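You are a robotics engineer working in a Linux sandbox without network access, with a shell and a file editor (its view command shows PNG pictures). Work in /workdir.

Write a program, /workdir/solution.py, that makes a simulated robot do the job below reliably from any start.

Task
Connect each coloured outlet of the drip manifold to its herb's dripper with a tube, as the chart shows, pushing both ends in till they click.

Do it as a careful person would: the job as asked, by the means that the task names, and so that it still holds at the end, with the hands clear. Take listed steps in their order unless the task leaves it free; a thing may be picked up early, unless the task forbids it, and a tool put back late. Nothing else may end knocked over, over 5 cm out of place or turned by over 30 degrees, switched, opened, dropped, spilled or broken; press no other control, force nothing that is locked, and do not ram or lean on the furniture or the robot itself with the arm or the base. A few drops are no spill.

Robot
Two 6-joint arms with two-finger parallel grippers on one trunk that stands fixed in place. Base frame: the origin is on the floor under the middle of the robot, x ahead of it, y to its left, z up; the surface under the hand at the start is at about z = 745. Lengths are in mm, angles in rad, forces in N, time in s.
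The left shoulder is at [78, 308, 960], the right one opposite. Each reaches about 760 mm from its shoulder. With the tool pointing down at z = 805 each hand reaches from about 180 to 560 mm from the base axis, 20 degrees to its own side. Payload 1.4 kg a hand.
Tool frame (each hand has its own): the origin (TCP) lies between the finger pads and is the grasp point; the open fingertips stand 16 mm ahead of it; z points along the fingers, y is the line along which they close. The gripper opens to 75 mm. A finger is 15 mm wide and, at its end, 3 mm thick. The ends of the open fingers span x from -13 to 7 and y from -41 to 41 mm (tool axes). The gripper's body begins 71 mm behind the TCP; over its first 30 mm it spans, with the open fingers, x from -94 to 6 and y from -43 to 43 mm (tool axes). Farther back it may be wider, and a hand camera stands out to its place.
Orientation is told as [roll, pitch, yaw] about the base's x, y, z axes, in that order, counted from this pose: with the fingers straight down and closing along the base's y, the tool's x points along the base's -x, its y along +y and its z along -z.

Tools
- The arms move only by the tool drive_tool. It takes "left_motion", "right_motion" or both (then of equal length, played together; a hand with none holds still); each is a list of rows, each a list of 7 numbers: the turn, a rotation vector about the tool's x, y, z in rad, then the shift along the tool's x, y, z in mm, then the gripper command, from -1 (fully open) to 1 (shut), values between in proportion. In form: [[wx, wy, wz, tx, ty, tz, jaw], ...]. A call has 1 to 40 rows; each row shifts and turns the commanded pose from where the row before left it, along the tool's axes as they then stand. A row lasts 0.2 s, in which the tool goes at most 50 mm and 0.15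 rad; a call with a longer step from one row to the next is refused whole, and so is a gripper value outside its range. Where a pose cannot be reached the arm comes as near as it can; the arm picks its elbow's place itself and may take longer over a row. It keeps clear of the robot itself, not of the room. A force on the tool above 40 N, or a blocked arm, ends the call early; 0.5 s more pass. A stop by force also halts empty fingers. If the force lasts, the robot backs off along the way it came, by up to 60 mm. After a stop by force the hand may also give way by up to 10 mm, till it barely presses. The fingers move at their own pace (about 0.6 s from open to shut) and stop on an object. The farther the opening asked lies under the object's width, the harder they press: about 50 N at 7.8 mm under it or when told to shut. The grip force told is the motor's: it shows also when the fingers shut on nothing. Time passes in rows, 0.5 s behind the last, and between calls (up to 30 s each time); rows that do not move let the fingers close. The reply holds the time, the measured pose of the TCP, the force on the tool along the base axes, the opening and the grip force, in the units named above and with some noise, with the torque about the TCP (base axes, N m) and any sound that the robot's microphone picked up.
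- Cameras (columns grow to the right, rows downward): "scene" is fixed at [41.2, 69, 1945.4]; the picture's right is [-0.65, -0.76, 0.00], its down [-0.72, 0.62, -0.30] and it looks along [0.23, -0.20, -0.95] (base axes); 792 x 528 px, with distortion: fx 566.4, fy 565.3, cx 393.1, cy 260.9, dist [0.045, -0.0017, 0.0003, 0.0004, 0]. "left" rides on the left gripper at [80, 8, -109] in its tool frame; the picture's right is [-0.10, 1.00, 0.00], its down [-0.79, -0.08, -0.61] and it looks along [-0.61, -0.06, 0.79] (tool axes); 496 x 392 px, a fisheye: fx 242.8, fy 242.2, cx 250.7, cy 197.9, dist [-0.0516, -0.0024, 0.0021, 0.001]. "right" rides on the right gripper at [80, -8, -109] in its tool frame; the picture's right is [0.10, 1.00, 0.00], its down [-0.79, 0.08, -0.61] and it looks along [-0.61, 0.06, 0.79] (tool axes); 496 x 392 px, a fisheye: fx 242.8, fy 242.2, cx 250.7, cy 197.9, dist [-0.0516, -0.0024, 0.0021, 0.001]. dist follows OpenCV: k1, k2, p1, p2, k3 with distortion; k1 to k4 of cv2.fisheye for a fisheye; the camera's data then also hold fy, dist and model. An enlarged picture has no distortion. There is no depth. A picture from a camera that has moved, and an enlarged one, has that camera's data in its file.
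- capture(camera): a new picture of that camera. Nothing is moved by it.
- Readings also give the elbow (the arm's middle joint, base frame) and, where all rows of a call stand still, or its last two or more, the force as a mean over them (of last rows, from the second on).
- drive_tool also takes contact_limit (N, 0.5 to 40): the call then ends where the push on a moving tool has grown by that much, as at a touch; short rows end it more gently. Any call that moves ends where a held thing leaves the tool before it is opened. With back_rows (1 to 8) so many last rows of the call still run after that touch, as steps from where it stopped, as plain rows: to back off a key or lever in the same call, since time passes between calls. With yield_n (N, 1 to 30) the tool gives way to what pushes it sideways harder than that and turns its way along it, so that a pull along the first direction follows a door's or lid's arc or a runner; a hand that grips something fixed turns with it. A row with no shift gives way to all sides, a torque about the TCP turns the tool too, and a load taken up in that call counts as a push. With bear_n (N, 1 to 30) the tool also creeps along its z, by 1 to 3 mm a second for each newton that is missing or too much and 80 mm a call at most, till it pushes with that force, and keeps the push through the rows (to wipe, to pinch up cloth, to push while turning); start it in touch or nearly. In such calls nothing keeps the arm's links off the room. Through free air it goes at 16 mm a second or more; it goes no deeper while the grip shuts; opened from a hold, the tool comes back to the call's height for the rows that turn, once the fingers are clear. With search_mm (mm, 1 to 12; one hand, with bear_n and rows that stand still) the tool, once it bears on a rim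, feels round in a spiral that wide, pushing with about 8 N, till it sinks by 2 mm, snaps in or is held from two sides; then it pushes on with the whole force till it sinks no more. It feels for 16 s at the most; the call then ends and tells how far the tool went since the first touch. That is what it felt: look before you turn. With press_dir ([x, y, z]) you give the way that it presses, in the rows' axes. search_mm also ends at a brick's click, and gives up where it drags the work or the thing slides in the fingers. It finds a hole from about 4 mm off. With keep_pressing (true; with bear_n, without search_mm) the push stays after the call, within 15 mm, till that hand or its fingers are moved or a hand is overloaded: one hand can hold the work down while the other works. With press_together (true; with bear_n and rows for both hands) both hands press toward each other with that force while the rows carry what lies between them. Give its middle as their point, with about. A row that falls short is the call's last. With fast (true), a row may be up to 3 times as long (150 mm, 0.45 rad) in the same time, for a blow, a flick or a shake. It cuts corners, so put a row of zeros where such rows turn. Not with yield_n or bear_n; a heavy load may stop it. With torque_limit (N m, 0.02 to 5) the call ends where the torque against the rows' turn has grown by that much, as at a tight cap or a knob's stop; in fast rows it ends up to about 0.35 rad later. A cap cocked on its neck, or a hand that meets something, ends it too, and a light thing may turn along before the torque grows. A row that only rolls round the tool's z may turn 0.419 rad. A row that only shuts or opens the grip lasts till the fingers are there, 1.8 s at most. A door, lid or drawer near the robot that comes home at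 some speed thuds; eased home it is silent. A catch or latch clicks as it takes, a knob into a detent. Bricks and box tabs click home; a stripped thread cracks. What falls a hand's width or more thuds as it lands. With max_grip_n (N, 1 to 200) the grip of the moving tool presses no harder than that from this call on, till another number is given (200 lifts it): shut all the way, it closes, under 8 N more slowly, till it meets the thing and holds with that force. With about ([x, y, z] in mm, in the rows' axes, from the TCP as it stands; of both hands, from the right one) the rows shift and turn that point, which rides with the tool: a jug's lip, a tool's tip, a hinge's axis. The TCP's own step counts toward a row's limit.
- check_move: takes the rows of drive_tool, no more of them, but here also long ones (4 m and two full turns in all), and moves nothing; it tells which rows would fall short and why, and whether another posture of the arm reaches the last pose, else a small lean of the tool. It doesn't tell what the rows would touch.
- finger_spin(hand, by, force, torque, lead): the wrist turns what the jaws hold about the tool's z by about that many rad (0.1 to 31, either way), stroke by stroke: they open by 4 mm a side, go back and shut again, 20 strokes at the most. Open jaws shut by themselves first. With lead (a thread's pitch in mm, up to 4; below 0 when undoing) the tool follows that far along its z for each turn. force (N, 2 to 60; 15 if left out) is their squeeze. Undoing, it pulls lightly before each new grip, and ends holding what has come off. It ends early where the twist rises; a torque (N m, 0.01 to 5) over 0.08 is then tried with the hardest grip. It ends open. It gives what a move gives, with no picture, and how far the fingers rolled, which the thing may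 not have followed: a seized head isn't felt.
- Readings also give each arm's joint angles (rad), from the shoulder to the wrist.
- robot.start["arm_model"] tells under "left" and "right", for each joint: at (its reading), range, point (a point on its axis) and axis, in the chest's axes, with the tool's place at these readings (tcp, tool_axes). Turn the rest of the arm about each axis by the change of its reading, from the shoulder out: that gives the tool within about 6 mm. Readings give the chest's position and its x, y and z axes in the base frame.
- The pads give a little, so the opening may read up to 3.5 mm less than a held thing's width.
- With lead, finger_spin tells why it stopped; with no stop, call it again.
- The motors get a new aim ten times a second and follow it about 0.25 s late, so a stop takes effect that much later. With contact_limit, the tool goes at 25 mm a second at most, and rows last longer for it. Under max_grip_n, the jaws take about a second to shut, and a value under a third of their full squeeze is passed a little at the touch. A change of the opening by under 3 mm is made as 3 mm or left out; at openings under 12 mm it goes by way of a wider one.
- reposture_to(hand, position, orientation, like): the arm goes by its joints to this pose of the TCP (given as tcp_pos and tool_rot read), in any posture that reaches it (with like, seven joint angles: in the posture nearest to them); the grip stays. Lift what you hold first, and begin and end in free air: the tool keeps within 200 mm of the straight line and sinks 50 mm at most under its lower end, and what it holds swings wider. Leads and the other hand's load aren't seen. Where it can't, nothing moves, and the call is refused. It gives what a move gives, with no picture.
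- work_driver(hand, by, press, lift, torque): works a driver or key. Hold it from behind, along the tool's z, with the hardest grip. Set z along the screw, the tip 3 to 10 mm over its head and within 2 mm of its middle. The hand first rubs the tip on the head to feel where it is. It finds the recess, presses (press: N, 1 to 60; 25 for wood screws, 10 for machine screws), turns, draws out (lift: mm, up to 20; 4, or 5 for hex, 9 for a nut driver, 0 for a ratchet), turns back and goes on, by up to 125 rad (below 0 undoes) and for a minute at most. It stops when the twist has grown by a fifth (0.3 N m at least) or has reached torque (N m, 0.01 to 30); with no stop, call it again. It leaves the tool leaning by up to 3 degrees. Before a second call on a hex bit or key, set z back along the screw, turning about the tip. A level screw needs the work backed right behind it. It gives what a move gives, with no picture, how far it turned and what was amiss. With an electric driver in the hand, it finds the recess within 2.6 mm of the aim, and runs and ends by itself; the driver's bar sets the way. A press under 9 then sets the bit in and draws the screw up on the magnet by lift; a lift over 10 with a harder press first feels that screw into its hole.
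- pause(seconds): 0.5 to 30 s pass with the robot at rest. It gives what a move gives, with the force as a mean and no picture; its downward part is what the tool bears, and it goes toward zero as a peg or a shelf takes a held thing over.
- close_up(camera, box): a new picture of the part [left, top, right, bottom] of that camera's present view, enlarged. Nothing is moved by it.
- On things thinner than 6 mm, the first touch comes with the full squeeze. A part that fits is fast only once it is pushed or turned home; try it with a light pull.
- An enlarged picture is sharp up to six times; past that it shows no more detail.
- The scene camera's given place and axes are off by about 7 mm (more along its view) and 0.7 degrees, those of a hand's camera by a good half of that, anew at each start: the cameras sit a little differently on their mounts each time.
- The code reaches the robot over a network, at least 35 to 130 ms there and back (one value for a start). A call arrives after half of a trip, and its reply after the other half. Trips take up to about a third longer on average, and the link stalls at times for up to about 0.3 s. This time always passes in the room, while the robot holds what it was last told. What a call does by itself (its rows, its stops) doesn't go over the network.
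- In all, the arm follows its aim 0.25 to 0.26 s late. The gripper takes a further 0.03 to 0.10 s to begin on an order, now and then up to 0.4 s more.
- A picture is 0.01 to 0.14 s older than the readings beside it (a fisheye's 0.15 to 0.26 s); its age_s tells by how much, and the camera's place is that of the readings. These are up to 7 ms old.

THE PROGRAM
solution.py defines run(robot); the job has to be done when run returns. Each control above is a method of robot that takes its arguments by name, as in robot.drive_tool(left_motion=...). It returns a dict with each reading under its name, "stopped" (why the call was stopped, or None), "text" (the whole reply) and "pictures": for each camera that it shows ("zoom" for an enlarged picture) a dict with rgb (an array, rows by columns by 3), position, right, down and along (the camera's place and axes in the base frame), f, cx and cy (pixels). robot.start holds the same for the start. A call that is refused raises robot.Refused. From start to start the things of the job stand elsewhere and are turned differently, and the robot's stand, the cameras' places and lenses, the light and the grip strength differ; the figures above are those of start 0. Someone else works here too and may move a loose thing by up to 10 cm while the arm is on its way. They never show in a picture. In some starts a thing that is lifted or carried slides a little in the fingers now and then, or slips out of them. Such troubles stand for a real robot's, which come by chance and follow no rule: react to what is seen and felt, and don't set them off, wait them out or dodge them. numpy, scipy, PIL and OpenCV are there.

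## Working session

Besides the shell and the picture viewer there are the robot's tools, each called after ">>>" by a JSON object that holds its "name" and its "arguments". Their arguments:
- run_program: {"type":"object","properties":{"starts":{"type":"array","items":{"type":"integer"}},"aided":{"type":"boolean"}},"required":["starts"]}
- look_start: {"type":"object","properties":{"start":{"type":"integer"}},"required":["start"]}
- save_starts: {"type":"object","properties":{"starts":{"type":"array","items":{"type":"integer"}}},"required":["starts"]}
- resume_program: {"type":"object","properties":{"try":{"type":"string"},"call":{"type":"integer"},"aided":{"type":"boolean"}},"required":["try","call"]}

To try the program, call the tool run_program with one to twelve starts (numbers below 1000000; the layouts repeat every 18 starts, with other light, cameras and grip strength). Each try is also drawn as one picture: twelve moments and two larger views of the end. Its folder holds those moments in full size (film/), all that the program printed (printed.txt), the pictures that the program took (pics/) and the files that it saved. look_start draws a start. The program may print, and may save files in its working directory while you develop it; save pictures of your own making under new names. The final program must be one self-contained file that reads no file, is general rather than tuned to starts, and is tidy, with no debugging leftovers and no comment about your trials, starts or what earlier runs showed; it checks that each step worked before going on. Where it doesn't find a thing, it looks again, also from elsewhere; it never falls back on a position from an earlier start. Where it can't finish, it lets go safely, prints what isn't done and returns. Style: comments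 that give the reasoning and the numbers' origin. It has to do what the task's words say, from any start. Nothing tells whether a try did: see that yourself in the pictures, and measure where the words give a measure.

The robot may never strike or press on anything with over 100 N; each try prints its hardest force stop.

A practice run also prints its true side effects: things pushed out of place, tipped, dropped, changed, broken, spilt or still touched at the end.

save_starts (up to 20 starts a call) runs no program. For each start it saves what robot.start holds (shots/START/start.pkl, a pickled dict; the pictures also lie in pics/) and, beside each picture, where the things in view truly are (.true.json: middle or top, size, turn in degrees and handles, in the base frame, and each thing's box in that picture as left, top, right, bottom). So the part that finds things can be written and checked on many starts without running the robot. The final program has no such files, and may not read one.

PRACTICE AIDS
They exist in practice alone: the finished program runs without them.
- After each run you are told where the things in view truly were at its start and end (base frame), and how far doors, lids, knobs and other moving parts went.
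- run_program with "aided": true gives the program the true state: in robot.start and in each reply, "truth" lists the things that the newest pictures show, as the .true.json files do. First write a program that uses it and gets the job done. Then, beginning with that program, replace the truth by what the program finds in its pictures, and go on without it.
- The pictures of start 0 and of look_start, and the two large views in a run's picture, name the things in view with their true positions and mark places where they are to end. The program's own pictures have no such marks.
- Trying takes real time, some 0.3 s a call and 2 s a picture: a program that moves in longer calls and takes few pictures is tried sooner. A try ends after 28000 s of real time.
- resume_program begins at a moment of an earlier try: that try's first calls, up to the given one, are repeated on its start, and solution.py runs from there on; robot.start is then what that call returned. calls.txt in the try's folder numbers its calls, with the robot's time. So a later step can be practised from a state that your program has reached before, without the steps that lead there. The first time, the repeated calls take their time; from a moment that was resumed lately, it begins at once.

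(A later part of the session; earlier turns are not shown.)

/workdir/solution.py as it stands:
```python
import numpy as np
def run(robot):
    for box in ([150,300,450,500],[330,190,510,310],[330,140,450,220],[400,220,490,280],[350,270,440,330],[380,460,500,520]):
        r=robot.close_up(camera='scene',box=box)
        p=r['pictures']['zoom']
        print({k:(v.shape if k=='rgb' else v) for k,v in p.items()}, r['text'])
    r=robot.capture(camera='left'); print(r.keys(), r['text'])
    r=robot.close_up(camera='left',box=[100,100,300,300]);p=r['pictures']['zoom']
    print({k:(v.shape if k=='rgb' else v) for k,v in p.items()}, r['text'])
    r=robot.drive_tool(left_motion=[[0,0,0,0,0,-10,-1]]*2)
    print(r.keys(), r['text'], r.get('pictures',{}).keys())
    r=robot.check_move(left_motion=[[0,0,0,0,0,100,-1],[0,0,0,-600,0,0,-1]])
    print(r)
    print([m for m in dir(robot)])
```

View /workdir/v/a.png

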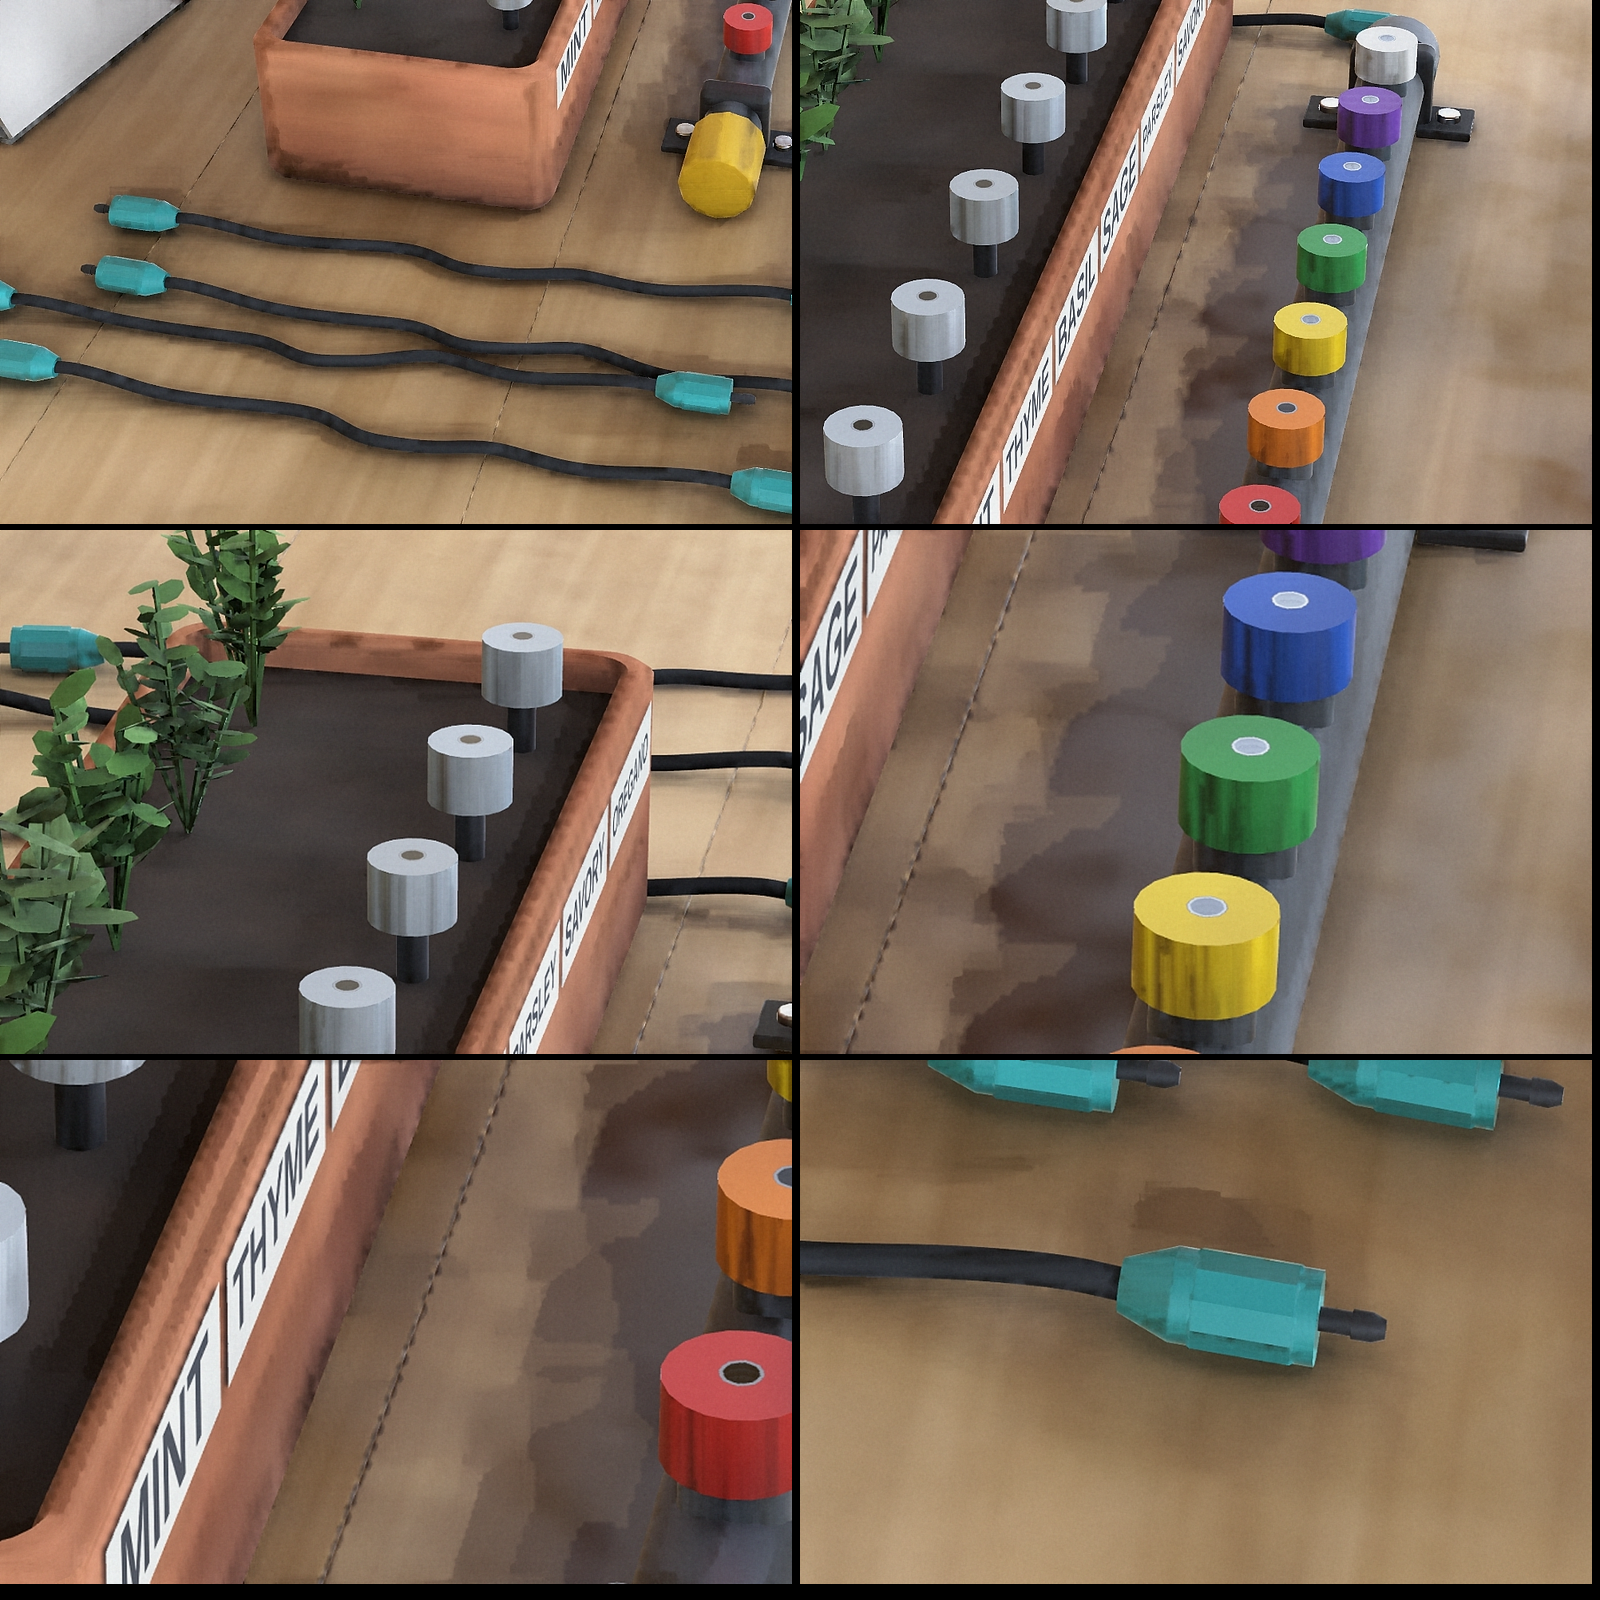

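```bash
cd /workdir; mkdir -p src; cat > src/base0.py <<'E'
import numpy as np, cv2, pickle, time
from scipy.spatial.transform import Rotation as Rot
np.set_printoptions(precision=2, suppress=True, linewidth=160)
R0 = np.diag([-1., 1., -1.])
def unit(v):
    v = np.asarray(v, float); return v / np.linalg.norm(v, axis=-1, keepdims=True)
def rpy2R(r): return Rot.from_euler('xyz', r).as_matrix() @ R0
def R2rpy(R): return Rot.from_matrix(R @ R0).as_euler('xyz')
def rot(v): return Rot.from_rotvec(v).as_matrix()
def logR(R): return Rot.from_matrix(R).as_rotvec()
def frame(z, y):
    z = unit(z); y = unit(np.asarray(y, float) - z * np.dot(y, z)); return np.stack([np.cross(y, z), y, z], 1)
LOG = []
class Bot:
    def __init__(s, robot):
        s.r = robot; s.last = robot.start; s.jaw = {'left': -1, 'right': -1}
        s.cmd = {h: s.pose(h) for h in ('left', 'right')}
    def pose(s, h):
        return np.array(s.last[h + '_tcp_pos']), rpy2R(s.last[h + '_tool_rot'])
    def call(s, name, **k):
        r = getattr(s.r, name)(**k)
        LOG.append((name, k, {a: b for a, b in r.items() if a != 'pictures'}))
        if 'left_tcp_pos' in r: s.last = r
        return r
    def rows(s, h, p, R, speed=30, wspeed=0.12):
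        p0, Rc = s.cmd[h]; w = logR(Rc.T @ R)
        n = int(max(1, np.ceil(np.linalg.norm(p - p0) / speed), np.ceil(np.linalg.norm(w) / wspeed)))
        out = []
        for i in range(n):
            Ri = Rc @ rot(w * i / n)
            out.append([*(w / n), *(Ri.T @ (p - p0) / n), s.jaw[h]])
        return [[float(x) for x in r] for r in out]
    def go(s, h, p, R=None, speed=30, wspeed=0.12, **k):
        p = np.array(p, float); R = s.cmd[h][1] if R is None else R
        rows = s.rows(h, p, R, speed, wspeed)
        for i in range(0, len(rows), 40):
            r = s.call('drive_tool', **{h + '_motion': rows[i:i + 40]}, **k)
        s.cmd[h] = (p, R)
        s.show(h)
        return r
    def grip(s, h, jaw, n=1, **k):
        s.jaw[h] = jaw
        r = s.call('drive_tool', **{h + '_motion': [[0, 0, 0, 0, 0, 0, jaw]] * n}, **k); s.show(h); return r
    def show(s, h):
        r = s.last; p, R = s.pose(h); pc, Rc = s.cmd[h]
        extra = [f'{k}={v}' for k, v in r.items() if not any(k.startswith(a + b) for a in ('left_', 'right_', 'chest') for b in ('',)) and k not in ('text', 'pictures', 'time', 'stopped', 'truth') and 'allow a turn' not in k]
        print(len(LOG), r['time'], h, p, 'err', p - pc, np.degrees(logR(R @ Rc.T)), 'F', r[h + '_wrist_force'], 'w', r[h + '_gripper_width'], r[h + '_gripper_force'], r['stopped'] or '', *extra)
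    def save(s):
        pickle.dump(LOG, open('log.pkl', 'wb'))
def project(c, P):
    X = (np.atleast_2d(P) - c['position']) @ np.stack([c['right'], c['down'], c['along']], 1)
    d = c.get('dist'); x, y = X[:, 0] / X[:, 2], X[:, 1] / X[:, 2]
    if d is not None and c['model'] == 'fisheye':
        r = np.hypot(X[:, 0], X[:, 1]); t = np.arctan2(r, X[:, 2]); t = t * (1 + d[0] * t**2 + d[1] * t**4 + d[2] * t**6 + d[3] * t**8)
        x, y = X[:, 0] / r * t, X[:, 1] / r * t
    elif d is not None:
        r2 = x * x + y * y; k = 1 + d[0] * r2 + d[1] * r2 * r2
        x, y = x * k + 2 * d[2] * x * y + d[3] * (r2 + 2 * x * x), y * k + d[2] * (r2 + 2 * y * y) + 2 * d[3] * x * y
    return np.stack([c['f'] * x + c['cx'], c.get('fy', c['f']) * y + c['cy']], 1)
def zoom_at(b, cam, c, P, half):
    u = project(c, P)[0]; H, W = c['rgb'].shape[:2]
    hw = half; hh = half * H / W
    return b.call('close_up', camera=cam, box=[int(max(0, u[0] - hw)), int(max(0, u[1] - hh)), int(min(W, u[0] + hw)), int(min(H, u[1] + hh))])['pictures']['zoom']
E
cat > exp.py <<'E'
def run(robot):
    b = Bot(robot); t0=time.time()
    sc = robot.start['pictures']['scene']
    h='left'
    b.go(h,[289,268,950],R0)
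    b.grip(h,-1); b.grip(h,-1)
    b.call('capture',camera=h)
    zoom_at(b,'scene',sc,b.pose(h)[0]+[20,0,70],150)
    b.go(h,[300,150,930],rot([0,-0.3,0])@R0)
    b.call('capture',camera=h)
    b.go('right',[300,-100,930],rot([0,-0.3,0])@R0)
    b.call('capture',camera='right')
    b.go('right',[300,-300,950],R0)
    b.go(h,[318,360,850],R0)
    b.grip(h,0.2)
    b.call('capture',camera=h)
    b.go(h,[318,360,790],R0)
    b.call('capture',camera=h)
    zoom_at(b,'scene',sc,[318,360,780],66)
    for i in range(3):
        b.go(h,b.cmd[h][0]+[2,0,0],R0)
    for i in range(3):
        b.go(h,b.cmd[h][0]+[-2,0,0],R0)
    for i in range(3):
        b.go(h,b.cmd[h][0]+[0,2,0],R0)
    for i in range(3):
        b.go(h,b.cmd[h][0]+[0,-2,0],R0)
    b.go(h,[318,360,740],R0,contact_limit=5)
    b.call('capture',camera=h)
    zoom_at(b,'scene',sc,[318,360,770],66)
    b.grip(h,0.2)
    b.grip(h,1)
    b.call('capture',camera=h)
    zoom_at(b,'scene',sc,[318,360,770],66)
    b.cmd[h]=b.pose(h)
    b.go(h,[318,360,850],R0)
    b.call('capture',camera=h)
    b.call('capture',camera='scene')
    b.go(h,[318,360,950],R0)
    b.call('capture',camera='scene')
    b.go(h,[400,360,1080],rot([0,-1.0,0])@R0)
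    b.call('capture',camera='scene')
    b.call('capture',camera=h)
    b.save(); print(time.time()-t0)
E
cat src/base0.py exp.py > solution.py
```

```text
(no output)
```

>>> {"name": "run_program", "arguments": {"starts": [6]}}

```text
start 6: the program ran to its end; ended at 32 s after 43 calls; force stops 0; side effects: drip tube a is still touched; picture: runs/003_start6/film.png
truly, at the start (base frame, mm): drip tube middle [478.0, 364.0, 749.0]; tube connector middle [318.0, 360.0, 752.0], turned -89.0 degrees; tube connector middle [638.0, 367.0, 752.0], turned -89.0 degrees; drip tube middle [556.0, -234.0, 749.0]; tube connector middle [396.0, -226.0, 752.0], turned -94.0 degrees; tube connector middle [716.0, -240.0, 752.0], turned -93.0 degrees; drip tube middle [465.0, 410.0, 749.0]; tube connector middle [305.0, 415.0, 752.0], turned -92.0 degrees; tube connector middle [625.0, 407.0, 752.0], turned -92.0 degrees; drip tube middle [562.0, -324.0, 749.0]; tube connector middle [402.0, -322.0, 752.0], turned -91.0 degrees; tube connector middle [723.0, -326.0, 752.0], turned -91.0 degrees; drip tube middle [525.0, 428.0, 749.0]; tube connector middle [365.0, 424.0, 752.0], turned -90.0 degrees; tube connector middle [685.0, 430.0, 752.0], turned -89.0 degrees; drip tube middle [518.0, -387.0, 749.0]
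truly, at the end (base frame, mm): drip tube middle [490.0, 350.0, 1009.0]; tube connector middle [406.0, 359.0, 1065.0], turned -86.0 degrees; tube connector middle [516.0, 345.0, 858.0], turned -110.0 degrees; drip tube middle [556.0, -234.0, 749.0]; tube connector middle [396.0, -226.0, 752.0], turned -94.0 degrees; tube connector middle [716.0, -240.0, 752.0], turned -93.0 degrees; drip tube middle [465.0, 410.0, 749.0]; tube connector middle [305.0, 415.0, 752.0], turned -92.0 degrees; tube connector middle [625.0, 407.0, 752.0], turned -92.0 degrees; drip tube middle [562.0, -324.0, 749.0]; tube connector middle [402.0, -322.0, 752.0], turned -91.0 degrees; tube connector middle [723.0, -326.0, 752.0], turned -91.0 degrees; drip tube middle [525.0, 428.0, 749.0]; tube connector middle [365.0, 424.0, 752.0], turned -90.0 degrees; tube connector middle [685.0, 430.0, 752.0], turned -89.0 degrees; drip tube middle [518.0, -387.0, 749.0]
] [ 0.23 -0.11  0.23] F [-1.3, 0.7, -1.6] w 75.1 0.1 
12 11.6 left [317.  358.4 850.6] err [-1.  -1.6  0.6] [0.   0.   0.11] F [-1.6, 0.4, 0.5] w 30.3 0.1 
14 12.7 left [318.8 359.3 791.8] err [ 0.8 -0.7  1.8] [ 0.   -0.17  0.11] F [-0.5, -0.7, 1.1] w 30.3 0.0 
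17 13.6 left [318.1 358.4 790.4] err [-1.9 -1.6  0.4] [-0.11  0.23  0.  ] F [-3.1, -0.8, 0.9] w 30.3 0.1 
18 14.4 left [321.3 359.  790.3] err [-0.7 -1.   0.3] [0. 0. 0.] F [-0.9, -0.3, 1.5] w 30.3 0.0 
19 15.2 left [323.1 359.  790.4] err [-0.9 -1.   0.4] [ 0.   -0.11  0.  ] F [-2.1, -0.8, 0.1] w 30.3 0.0 
20 16.0 left [322.9 359.4 790.7] err [ 0.9 -0.6  0.7] [ 0.   -0.11  0.  ] F [0.1, -0.6, 0.0] w 30.3 0.0 
21 16.8 left [319.6 359.4 789.4] err [-0.4 -0.6 -0.6] [-0.11  0.4   0.11] F [1.5, -0.7, 0.0] w 30.3 0.1 
22 17.5 left [317.8 359.1 788.8] err [-0.2 -0.9 -1.2] [-0.11  0.4   0.11] F [0.8, -0.2, 0.4] w 30.3 0.0 
23 18.3 left [317.2 360.3 789.3] err [-0.8 -1.7 -0.7] [-0.12  0.4   0.17] F [0.7, -0.5, -0.3] w 30.3 0.0 
24 19.1 left [316.8 362.6 789.2] err [-1.2 -1.4 -0.8] [-0.12  0.52  0.17] F [-0.6, -0.3, -0.4] w 30.3 0.1 
25 19.9 left [316.1 364.8 789.4] err [-1.9 -1.2 -0.6] [-0.12  0.4   0.17] F [0.3, -0.8, -1.0] w 30.3 0.1 
26 20.7 left [316.5 363.2 789.2] err [-1.5 -0.8 -0.8] [-0.11  0.52  0.  ] F [-2.6, -0.1, -0.2] w 30.3 0.0 
27 21.5 left [316.7 362.7 789.3] err [-1.3  0.7 -0.7] [-0.11  0.4   0.11] F [-0.2, -0.6, 0.2] w 30.3 0.1 
28 22.4 left [317.1 360.  789.6] err [-0.9  0.  -0.4] [-0.11  0.4   0.  ] F [0.8, 0.7, 0.1] w 30.3 0.0 
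29 24.7 left [317.6 360.2 761.1] err [-0.4  0.2 21.1] [-0.11  0.23  0.11] F [0.3, 0.7, -0.4] w 30.3 0.0 stopped in row 2 (left hand): the force on the tool changed by as much as was asked; the commanded pose now lies on the row's line, as far along as the tool got stopped in row 2 (left hand)=the force on the tool changed by as much as was asked; the commanded pose now lies on the row's line, as far along as the tool got
32 25.7 left [317.8 360.2 761. ] err [-0.2  0.2 21. ] [-0.11  0.23  0.11] F [-0.1, 0.3, -0.4] w 30.3 0.2 
33 26.7 left [317.8 360.1 761. ] err [-0.2  0.1 21. ] [0.   0.23 0.  ] F [-0.1, 0.1, 1.0] w 12.9 53.0 
36 28.1 left [316.5 360.1 846.4] err [-1.5  0.1 -3.6] [-0.11  0.29  0.11] F [-0.3, 0.1, -2.2] w 12.9 53.1 
39 29.6 left [316.9 359.4 946.6] err [-1.1 -0.6 -3.4] [-0.06  0.4   0.11] F [-2.1, -1.3, -2.1] w 12.9 53.1 
41 32.1 left [ 398.   359.5 1077.4] err [-2.  -0.5 -2.6] [-0.12  0.46 -0.31] F [-1.8, 0.2, -1.1] w 12.9 53.6 
31.302523136138916
```

```bash
cd /workdir; R=$(ls -d runs/* | tail -1); cat $R/printed.txt; ls $R $R/pics/*.png
cat > mont.py <<'E'
import sys,glob
from PIL import Image, ImageDraw
def mont(fs,out,cols=3,w=528):
    ims=[Image.open(f).convert('RGB') if isinstance(f,str) else Image.fromarray(f) for f in fs]
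    ims=[im.resize((w,int(im.size[1]*w/im.size[0])),Image.LANCZOS) for im in ims]
    h=max(i.size[1] for i in ims); rows=(len(ims)+cols-1)//cols
    o=Image.new('RGB',(w*cols,h*rows))
    for i,(im,f) in enumerate(zip(ims,fs)):
        if isinstance(f,str): ImageDraw.Draw(im).text((3,3),f.split('/')[-1],fill=(255,255,0))
        o.paste(im,((i%cols)*w,(i//cols)*h))
    o.save(out)
if __name__=='__main__':
    run=sys.argv[1]; R=sorted(glob.glob('/workdir/runs/*'))[-1] if run=='last' else glob.glob(f'/workdir/runs/{run}*')[0]
    cols=int(sys.argv[2]); w=int(sys.argv[3]); sel=sys.argv[4:]
    fs=sorted(glob.glob(R+'/pics/*.png'))
    if sel:
        o=[]
        for s in sel:
            if '-' in s: a,b=map(int,s.split('-')); o+=[f for f in fs if a<=int(f.split('/')[-1].split('_')[0])<=b]
            elif s.isdigit(): o+=[f for f in fs if int(f.split('/')[-1].split('_')[0])==int(s)]
            else: o+=[f for f in fs if s in f.split('/')[-1]]
        fs=o
    else: fs=fs[3:]
    mont(fs,'/workdir/v/a.png',cols,w)
E
python mont.py last 4 480
```

```text
1 1.2 left [289.4 269.2 952.1] err [0.4 1.2 2.1] [-0.23 -0.23  0.17] F [0.6, -0.5, 1.4] w 75.1 0.1 
2 2.0 left [288.8 268.4 952.2] err [-0.2  0.4  2.2] [-0.23 -0.23  0.11] F [0.2, -0.5, 0.4] w 75.1 0.0 
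3 2.8 left [288.8 268.5 952.1] err [-0.2  0.5  2.1] [-0.23 -0.23  0.11] F [0.4, -0.3, 0.1] w 75.1 0.0 
6 4.5 left [299.8 150.3 932.9] err [-0.2  0.3  2.9] [-0.49  0.   -0.27] F [0.2, 0.8, 0.5] w 75.1 0.1 
8 6.1 right [300.4 -98.3 929.6] err [ 0.4  1.7 -0.4] [ 0.16  0.29 -0.06] F [2.4, 1.4, 1.9] w 75.1 0.0 
10 8.2 right [ 299.7 -299.2  950.4] err [-0.3  0.8  0.4] [-0.29 -0.17 -0.12] F [0.3, 0.8, -1.1] w 75.1 0.0 
11 10.4 left [316.5 359.1 850.5] err [-1.5 -0.9  0.5] [ 0.23 -0.11  0.23] F [-1.3, 0.7, -1.6] w 75.1 0.1 
12 11.6 left [317.  358.4 850.6] err [-1.  -1.6  0.6] [0.   0.   0.11] F [-1.6, 0.4, 0.5] w 30.3 0.1 
14 12.7 left [318.8 359.3 791.8] err [ 0.8 -0.7  1.8] [ 0.   -0.17  0.11] F [-0.5, -0.7, 1.1] w 30.3 0.0 
17 13.6 left [318.1 358.4 790.4] err [-1.9 -1.6  0.4] [-0.11  0.23  0.  ] F [-3.1, -0.8, 0.9] w 30.3 0.1 
18 14.4 left [321.3 359.  790.3] err [-0.7 -1.   0.3] [0. 0. 0.] F [-0.9, -0.3, 1.5] w 30.3 0.0 
19 15.2 left [323.1 359.  790.4] err [-0.9 -1.   0.4] [ 0.   -0.11  0.  ] F [-2.1, -0.8, 0.1] w 30.3 0.0 
20 16.0 left [322.9 359.4 790.7] err [ 0.9 -0.6  0.7] [ 0.   -0.11  0.  ] F [0.1, -0.6, 0.0] w 30.3 0.0 
21 16.8 left [319.6 359.4 789.4] err [-0.4 -0.6 -0.6] [-0.11  0.4   0.11] F [1.5, -0.7, 0.0] w 30.3 0.1 
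22 17.5 left [317.8 359.1 788.8] err [-0.2 -0.9 -1.2] [-0.11  0.4   0.11] F [0.8, -0.2, 0.4] w 30.3 0.0 
23 18.3 left [317.2 360.3 789.3] err [-0.8 -1.7 -0.7] [-0.12  0.4   0.17] F [0.7, -0.5, -0.3] w 30.3 0.0 
24 19.1 left [316.8 362.6 789.2] err [-1.2 -1.4 -0.8] [-0.12  0.52  0.17] F [-0.6, -0.3, -0.4] w 30.3 0.1 
25 19.9 left [316.1 364.8 789.4] err [-1.9 -1.2 -0.6] [-0.12  0.4   0.17] F [0.3, -0.8, -1.0] w 30.3 0.1 
26 20.7 left [316.5 363.2 789.2] err [-1.5 -0.8 -0.8] [-0.11  0.52  0.  ] F [-2.6, -0.1, -0.2] w 30.3 0.0 
27 21.5 left [316.7 362.7 789.3] err [-1.3  0.7 -0.7] [-0.11  0.4   0.11] F [-0.2, -0.6, 0.2] w 30.3 0.1 
28 22.4 left [317.1 360.  789.6] err [-0.9  0.  -0.4] [-0.11  0.4   0.  ] F [0.8, 0.7, 0.1] w 30.3 0.0 
29 24.7 left [317.6 360.2 761.1] err [-0.4  0.2 21.1] [-0.11  0.23  0.11] F [0.3, 0.7, -0.4] w 30.3 0.0 stopped in row 2 (left hand): the force on the tool changed by as much as was asked; the commanded pose now lies on the row's line, as far along as the tool got stopped in row 2 (left hand)=the force on the tool changed by as much as was asked; the commanded pose now lies on the row's line, as far along as the tool got
32 25.7 left [317.8 360.2 761. ] err [-0.2  0.2 21. ] [-0.11  0.23  0.11] F [-0.1, 0.3, -0.4] w 30.3 0.2 
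33 26.7 left [317.8 360.1 761. ] err [-0.2  0.1 21. ] [0.   0.23 0.  ] F [-0.1, 0.1, 1.0] w 12.9 53.0 
36 28.1 left [316.5 360.1 846.4] err [-1.5  0.1 -3.6] [-0.11  0.29  0.11] F [-0.3, 0.1, -2.2] w 12.9 53.1 
39 29.6 left [316.9 359.4 946.6] err [-1.1 -0.6 -3.4] [-0.06  0.4   0.11] F [-2.1, -1.3, -2.1] w 12.9 53.1 
41 32.1 left [ 398.   359.5 1077.4] err [-2.  -0.5 -2.6] [-0.12  0.46 -0.31] F [-1.8, 0.2, -1.1] w 12.9 53.6 
31.302523136138916
runs/003_start6/pics/000_left.png
runs/003_start6/pics/000_right.png
runs/003_start6/pics/000_scene.png
runs/003_start6/pics/004_left.png
runs/003_start6/pics/005_zoom.png
runs/003_start6/pics/007_left.png
runs/003_start6/pics/010_right.png
runs/003_start6/pics/015_left.png
runs/003_start6/pics/017_left.png
runs/003_start6/pics/018_zoom.png
runs/003_start6/pics/034_left.png
runs/003_start6/pics/035_zoom.png
runs/003_start6/pics/038_left.png
runs/003_start6/pics/039_zoom.png
runs/003_start6/pics/042_left.png
runs/003_start6/pics/043_scene.png
runs/003_start6/pics/045_scene.png
runs/003_start6/pics/047_scene.png
runs/003_start6/pics/048_left.png

runs/003_start6:
calls.txt
film
film.png
log.pkl
pics
printed.txt
solution.py
```

View /workdir/v/a.png

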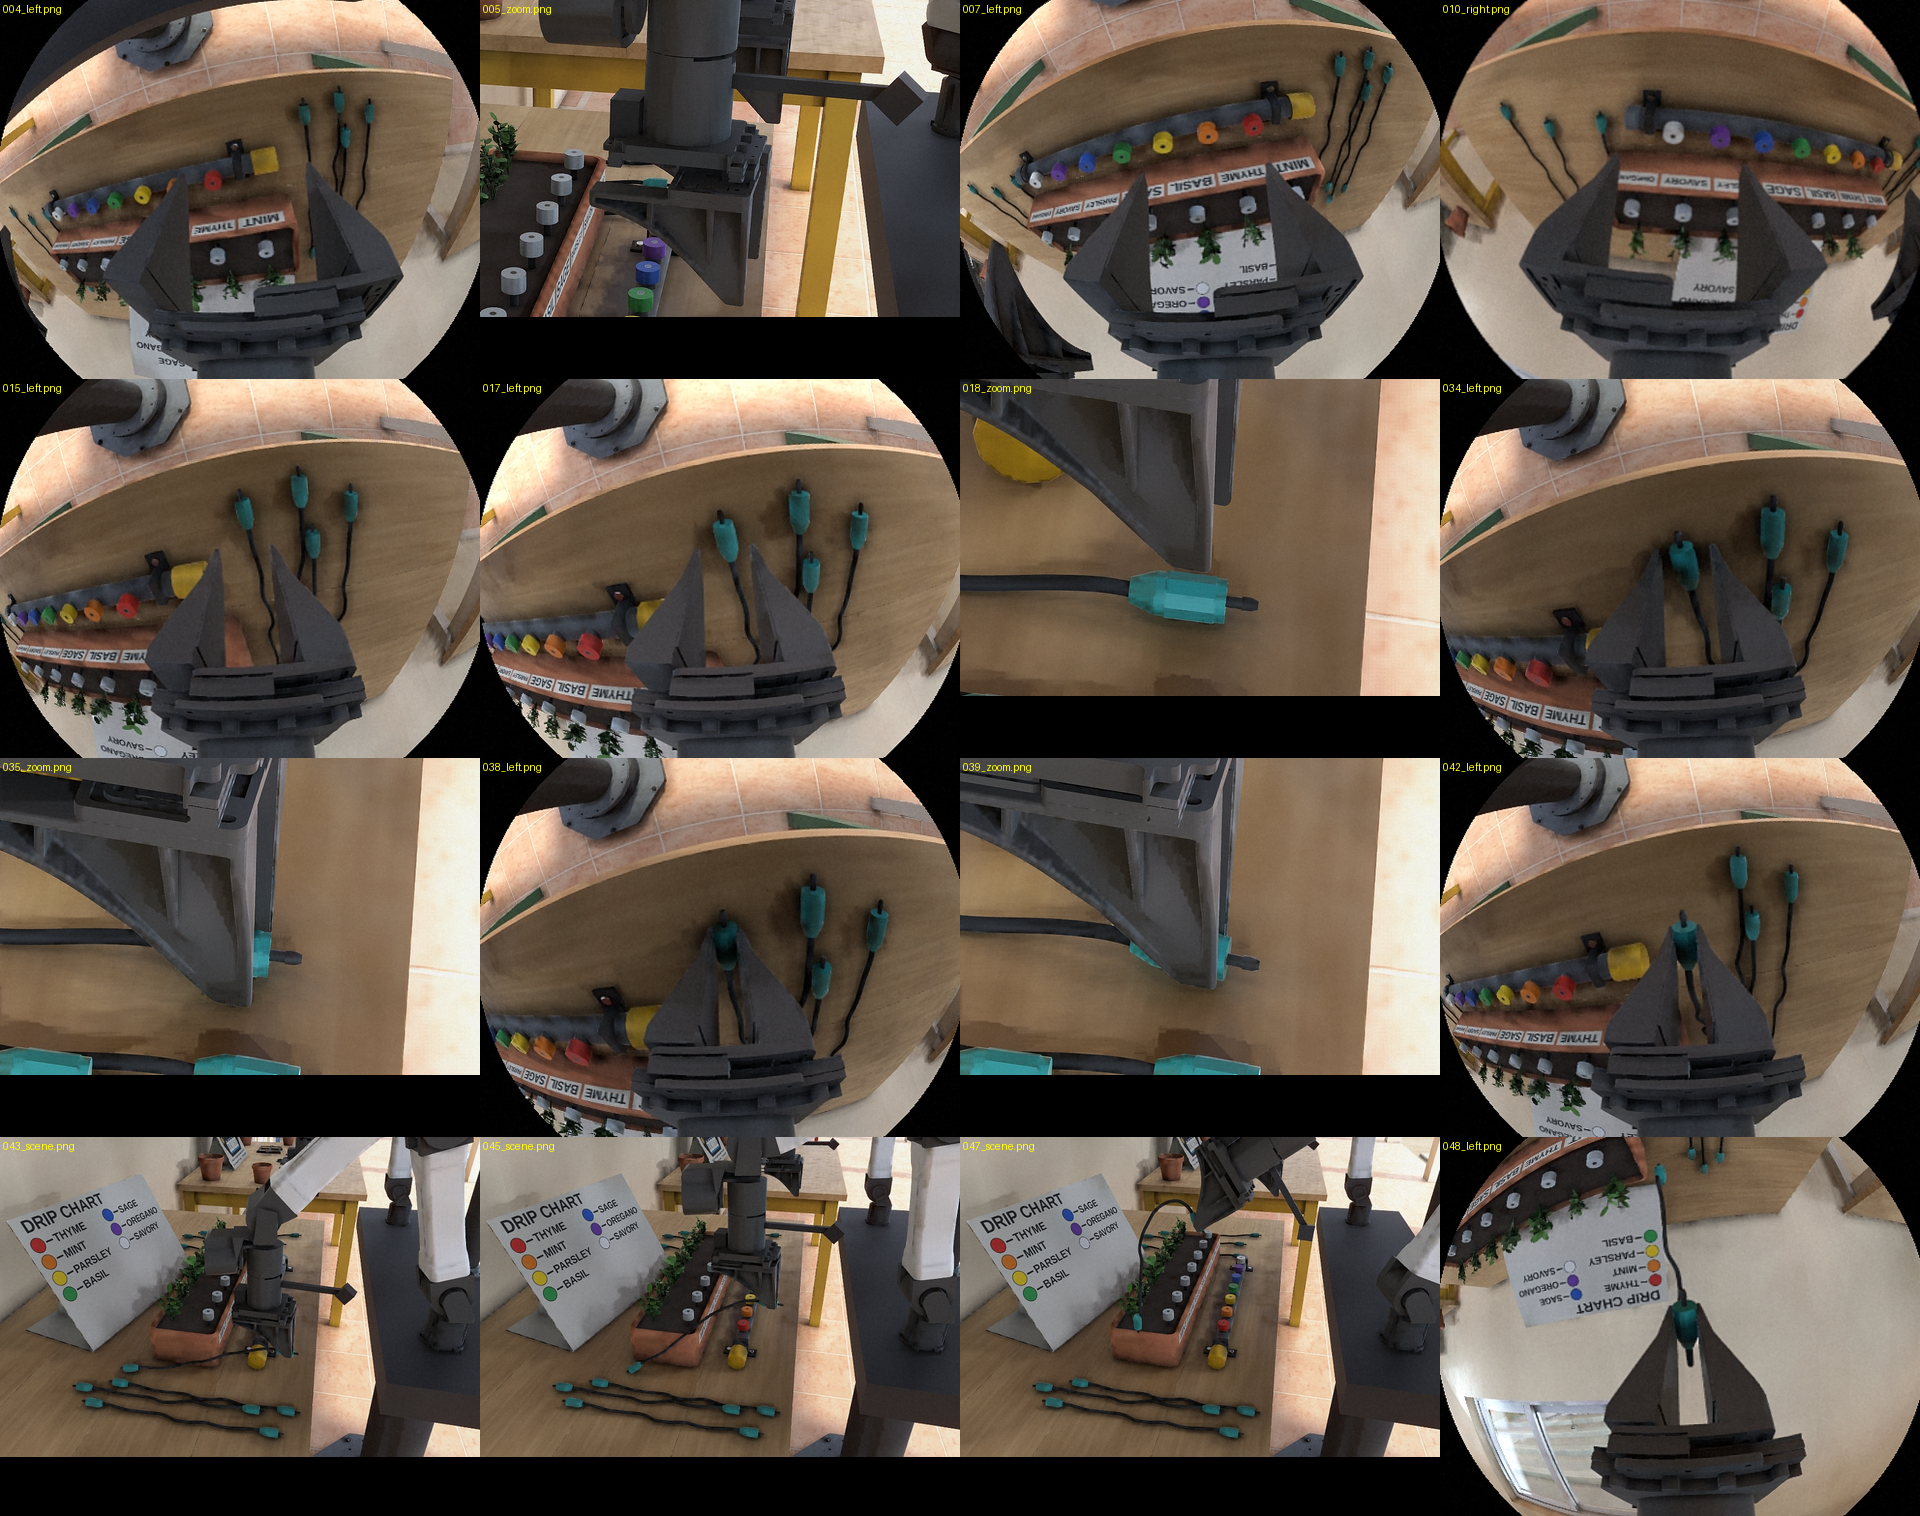

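```bash
cd /workdir; cat > dev.py <<'E'
import sys,glob,json,pickle
exec(open('/workdir/src/base0.py').read())
from PIL import Image
from mont import mont
def start(s): return pickle.load(open(f'/workdir/shots/{s}/start.pkl','rb'))
def rundir(r): return sorted(glob.glob('/workdir/runs/*'))[-1] if r=='last' else glob.glob(f'/workdir/runs/{int(r):03d}_*')[0]
def loadpic(f):
    c=json.load(open(f[:-4]+'.json'))
    for k in ('position','right','down','along','dist'):
        if k in c: c[k]=np.array(c[k],float)
    c['rgb']=np.array(Image.open(f).convert('RGB')); return c
def pic(r,n,cam=''): return loadpic(glob.glob(f'{rundir(r)}/pics/{n:03d}_{cam}*.png')[0])
def truth(s):
    C={}
    for f in glob.glob(f'/workdir/shots/{s}/pics/*.true.json'):
        for t in json.load(open(f))['things']:
            if t['name']=='tube connector': C[tuple(t['centre'])]=t['yaw']
    return C
def ortho(c,o,u,v,nu,nv):
    U,V=np.meshgrid(np.arange(nu),np.arange(nv))
    P=np.array(o)+U[...,None]*np.array(u)+V[...,None]*np.array(v)
    m=project(c,P.reshape(-1,3)).reshape(nv,nu,2).astype(np.float32)
    return cv2.remap(c['rgb'],m[...,0],m[...,1],cv2.INTER_CUBIC)
E
python - <<'E'
exec(open('dev.py').read())
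from scipy.optimize import least_squares
def rays(c,uv):
    uv=np.atleast_2d(np.array(uv,float)); K=np.array([[c['f'],0,c['cx']],[0,c.get('fy',c['f']),c['cy']],[0,0,1]])
    if 'dist' not in c: n=(uv-[c['cx'],c['cy']])/c['f']
    elif c['model']=='fisheye': n=cv2.fisheye.undistortPoints(uv[None],K,c['dist'])[0]
    else: n=cv2.undistortPoints(uv[None],K,c['dist'])[:,0]
    return n[:,:1]*c['right']+n[:,1:]*c['down']+c['along']
# hole centres picked in the start-6 close-ups
c=pic(2,2)
out=[(1260,506),(1287,408),(1310,319),(1332,239),(1352,166),(1370,99),(1387,37)]
dr=[(863,425),(927,296),(983,184),(1033,79)]
for pts,zs in ((out,(780,790,800,810)),(dr,(810,820,830,840))):
  for z in zs:
    d=rays(c,np.array(pts)-[800,0]); P=c['position']+d*((z-c['position'][2])/d[:,2])[:,None]
    print(z,P[0],P[-1],np.linalg.norm(np.diff(P,axis=0),axis=1))
ims=[]
for s in (0,1,3,4,5,7,14,16):
    ims.append(ortho(start(s)['pictures']['scene'],[700,400,790],[0,-1,0],[-1,0,0],950,600))
mont(ims,'v/a.png',2,950)
E
```

```text
780 [384.24 185.87 780.  ] [ 384.68 -170.01  780.  ] [58.78 59.23 58.96 59.19 59.52 60.19]
790 [382.29 201.07 790.  ] [ 382.72 -147.63  790.  ] [57.6  58.04 57.77 58.   58.32 58.98]
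800 [380.34 216.27 800.  ] [ 380.77 -125.26  800.  ] [56.41 56.84 56.59 56.81 57.12 57.77]
810 [378.39 231.47 810.  ] [ 378.81 -102.89  810.  ] [55.23 55.65 55.4  55.62 55.92 56.55]
810 [501.62 211.3  810.  ] [503.74 -38.68 810.  ] [81.02 81.36 87.61]
820 [497.03 226.93 820.  ] [499.1  -17.69 820.  ] [79.28 79.61 85.73]
830 [492.44 242.57 830.  ] [494.46   3.31 830.  ] [77.55 77.87 83.85]
840 [487.84 258.2  840.  ] [489.82  24.3  840.  ] [75.81 76.13 81.97]
```

View /workdir/v/a.png

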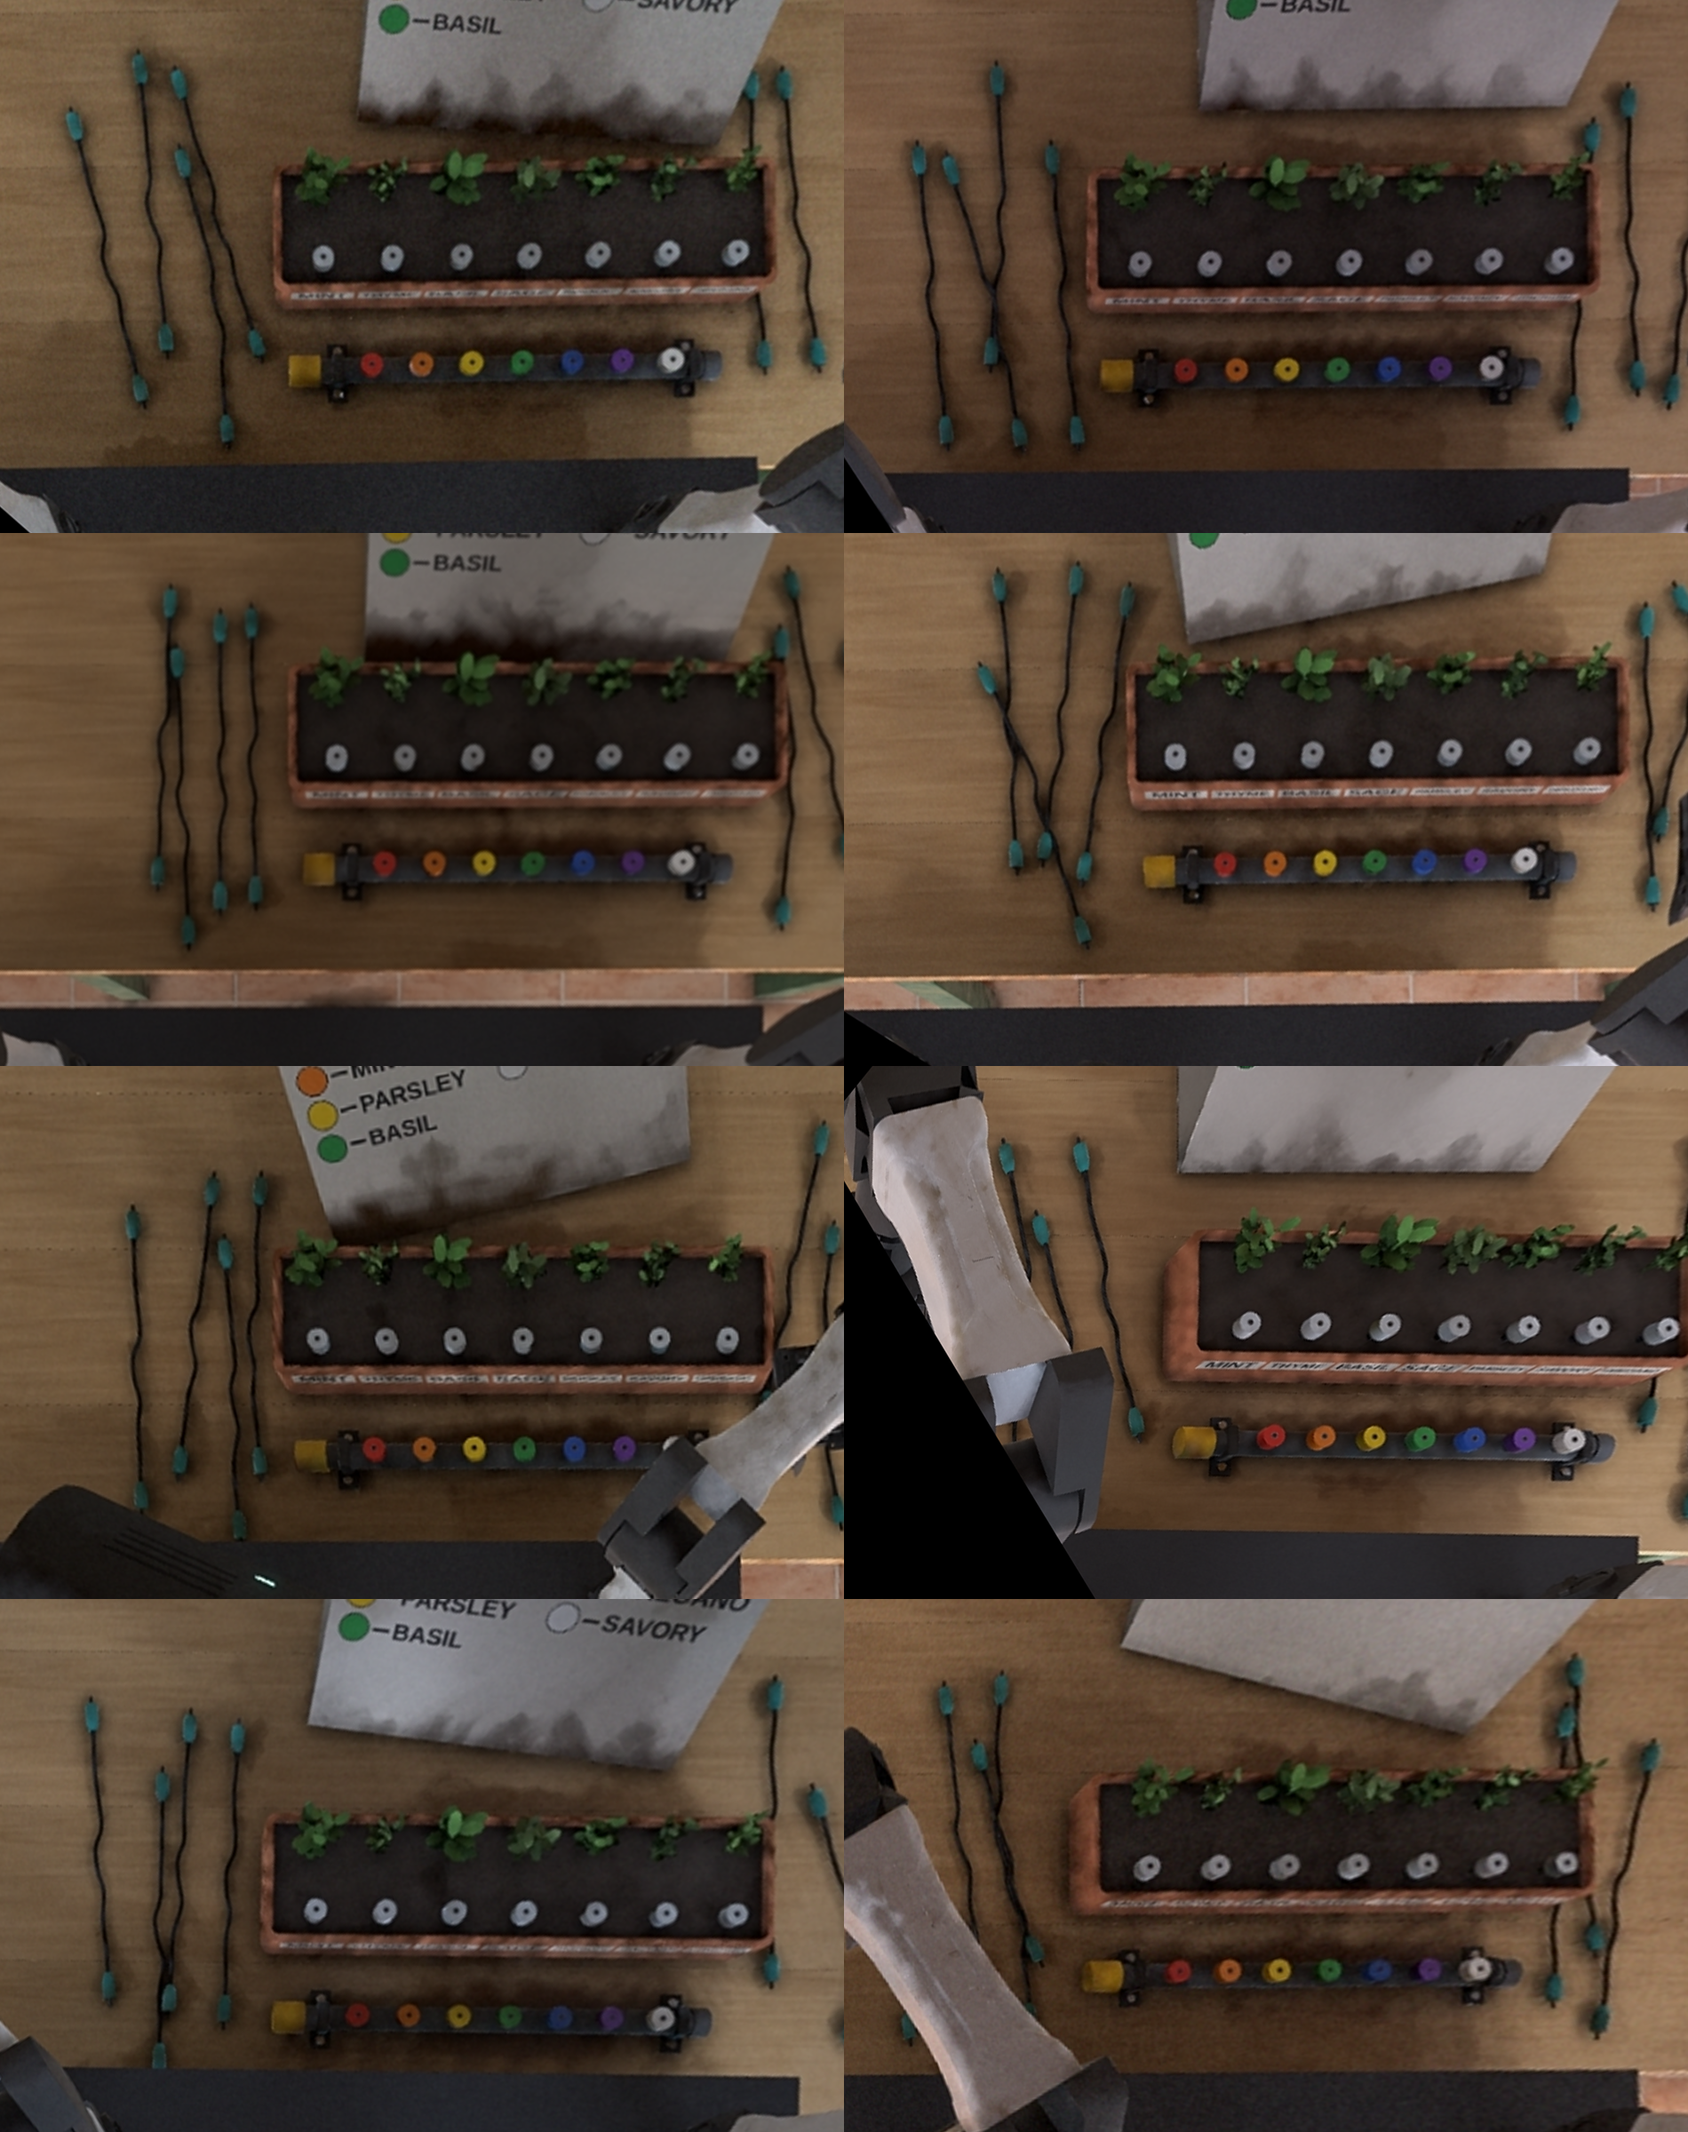

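```bash
cd /workdir; cat >> src/base0.py <<'E'
def tool_for(a, back, theta):
    """tool axes for a spigot direction a, 'back' = side of the hand (perp. to a), theta between tool z and a"""
    a = unit(a); b = unit(np.asarray(back, float) - a * np.dot(back, a))
    z = np.cos(theta) * a - np.sin(theta) * b; x = np.sin(theta) * a + np.cos(theta) * b
    return np.stack([x, np.cross(z, x), z], 1)
def rays(c, uv):
    uv = np.atleast_2d(np.array(uv, float)); K = np.array([[c['f'], 0, c['cx']], [0, c.get('fy', c['f']), c['cy']], [0, 0, 1]])
    if 'dist' not in c: n = (uv - [c['cx'], c['cy']]) / c['f']
    elif c['model'] == 'fisheye': n = cv2.fisheye.undistortPoints(uv[None], K, c['dist'])[0]
    else: n = cv2.undistortPoints(uv[None], K, c['dist'])[:, 0]
    return unit(n[:, :1] * c['right'] + n[:, 1:] * c['down'] + c['along'])
def fk(m, q, chest=(0, 0, 960)):
    R = np.eye(3); t = np.zeros(3); pts = []; axs = []
    for i in range(7):
        a = np.array(m['axis'][i]); p = np.array(m['point'][i])
        pts.append(R @ p + t + chest); axs.append(R @ a)
        Ri = rot(a * (q[i] - m['at'][i])); t = t + R @ (p - Ri @ p); R = R @ Ri
    return R @ m['tcp'] + t + chest, R @ np.array(m['tool_axes']).T, np.array(pts), np.array(axs)
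E
cat > exp.py <<'E'
def run(robot):
    b = Bot(robot); t0=time.time()
    sc = robot.start['pictures']['scene']
    h='left'; th=np.radians(55)
    b.go('right',[300,-300,950],R0)
    Rp=tool_for([-1,0,0],[0,0,1],th)
    b.jaw[h]=0.2
    b.go(h,[326,357,850],Rp)
    b.go(h,[326,357,790],Rp)
    c=b.call('capture',camera=h)['pictures'][h]
    b.call('close_up',camera=h,box=[190,130,330,240])
    b.go(h,[326,357,750],Rp,contact_limit=5)
    b.cmd[h]=(b.pose(h)[0],Rp)
    b.call('close_up',camera=h,box=[190,130,330,240])
    zoom_at(b,'scene',sc,[318,360,770],66)
    b.grip(h,1)
    b.call('close_up',camera=h,box=[190,130,330,240])
    zoom_at(b,'scene',sc,[318,360,770],66)
    b.go(h,[326,357,880],Rp)
    b.call('close_up',camera=h,box=[190,130,330,240])
    zoom_at(b,'scene',sc,[318,360,880],66)
    Ri=tool_for([0,0,-1],[-1,0.3,0],th)
    b.go(h,[381,230,900],Ri)
    b.call('capture',camera='scene')
    b.call('capture',camera=h)
    b.go(h,[381,216,840],Ri)
    b.call('capture',camera='scene')
    b.call('capture',camera=h)
    b.call('close_up',camera=h,box=[190,100,330,210])
    zoom_at(b,'scene',sc,[381,216,820],66)
    b.save(); print(time.time()-t0)
E
cat src/base0.py exp.py > solution.py; sed -i 's/for k, v in r.items() if not any/for k, v in r.items() if "stopped" not in k and not any/' src/base0.py solution.py
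```

```text
(no output)
```

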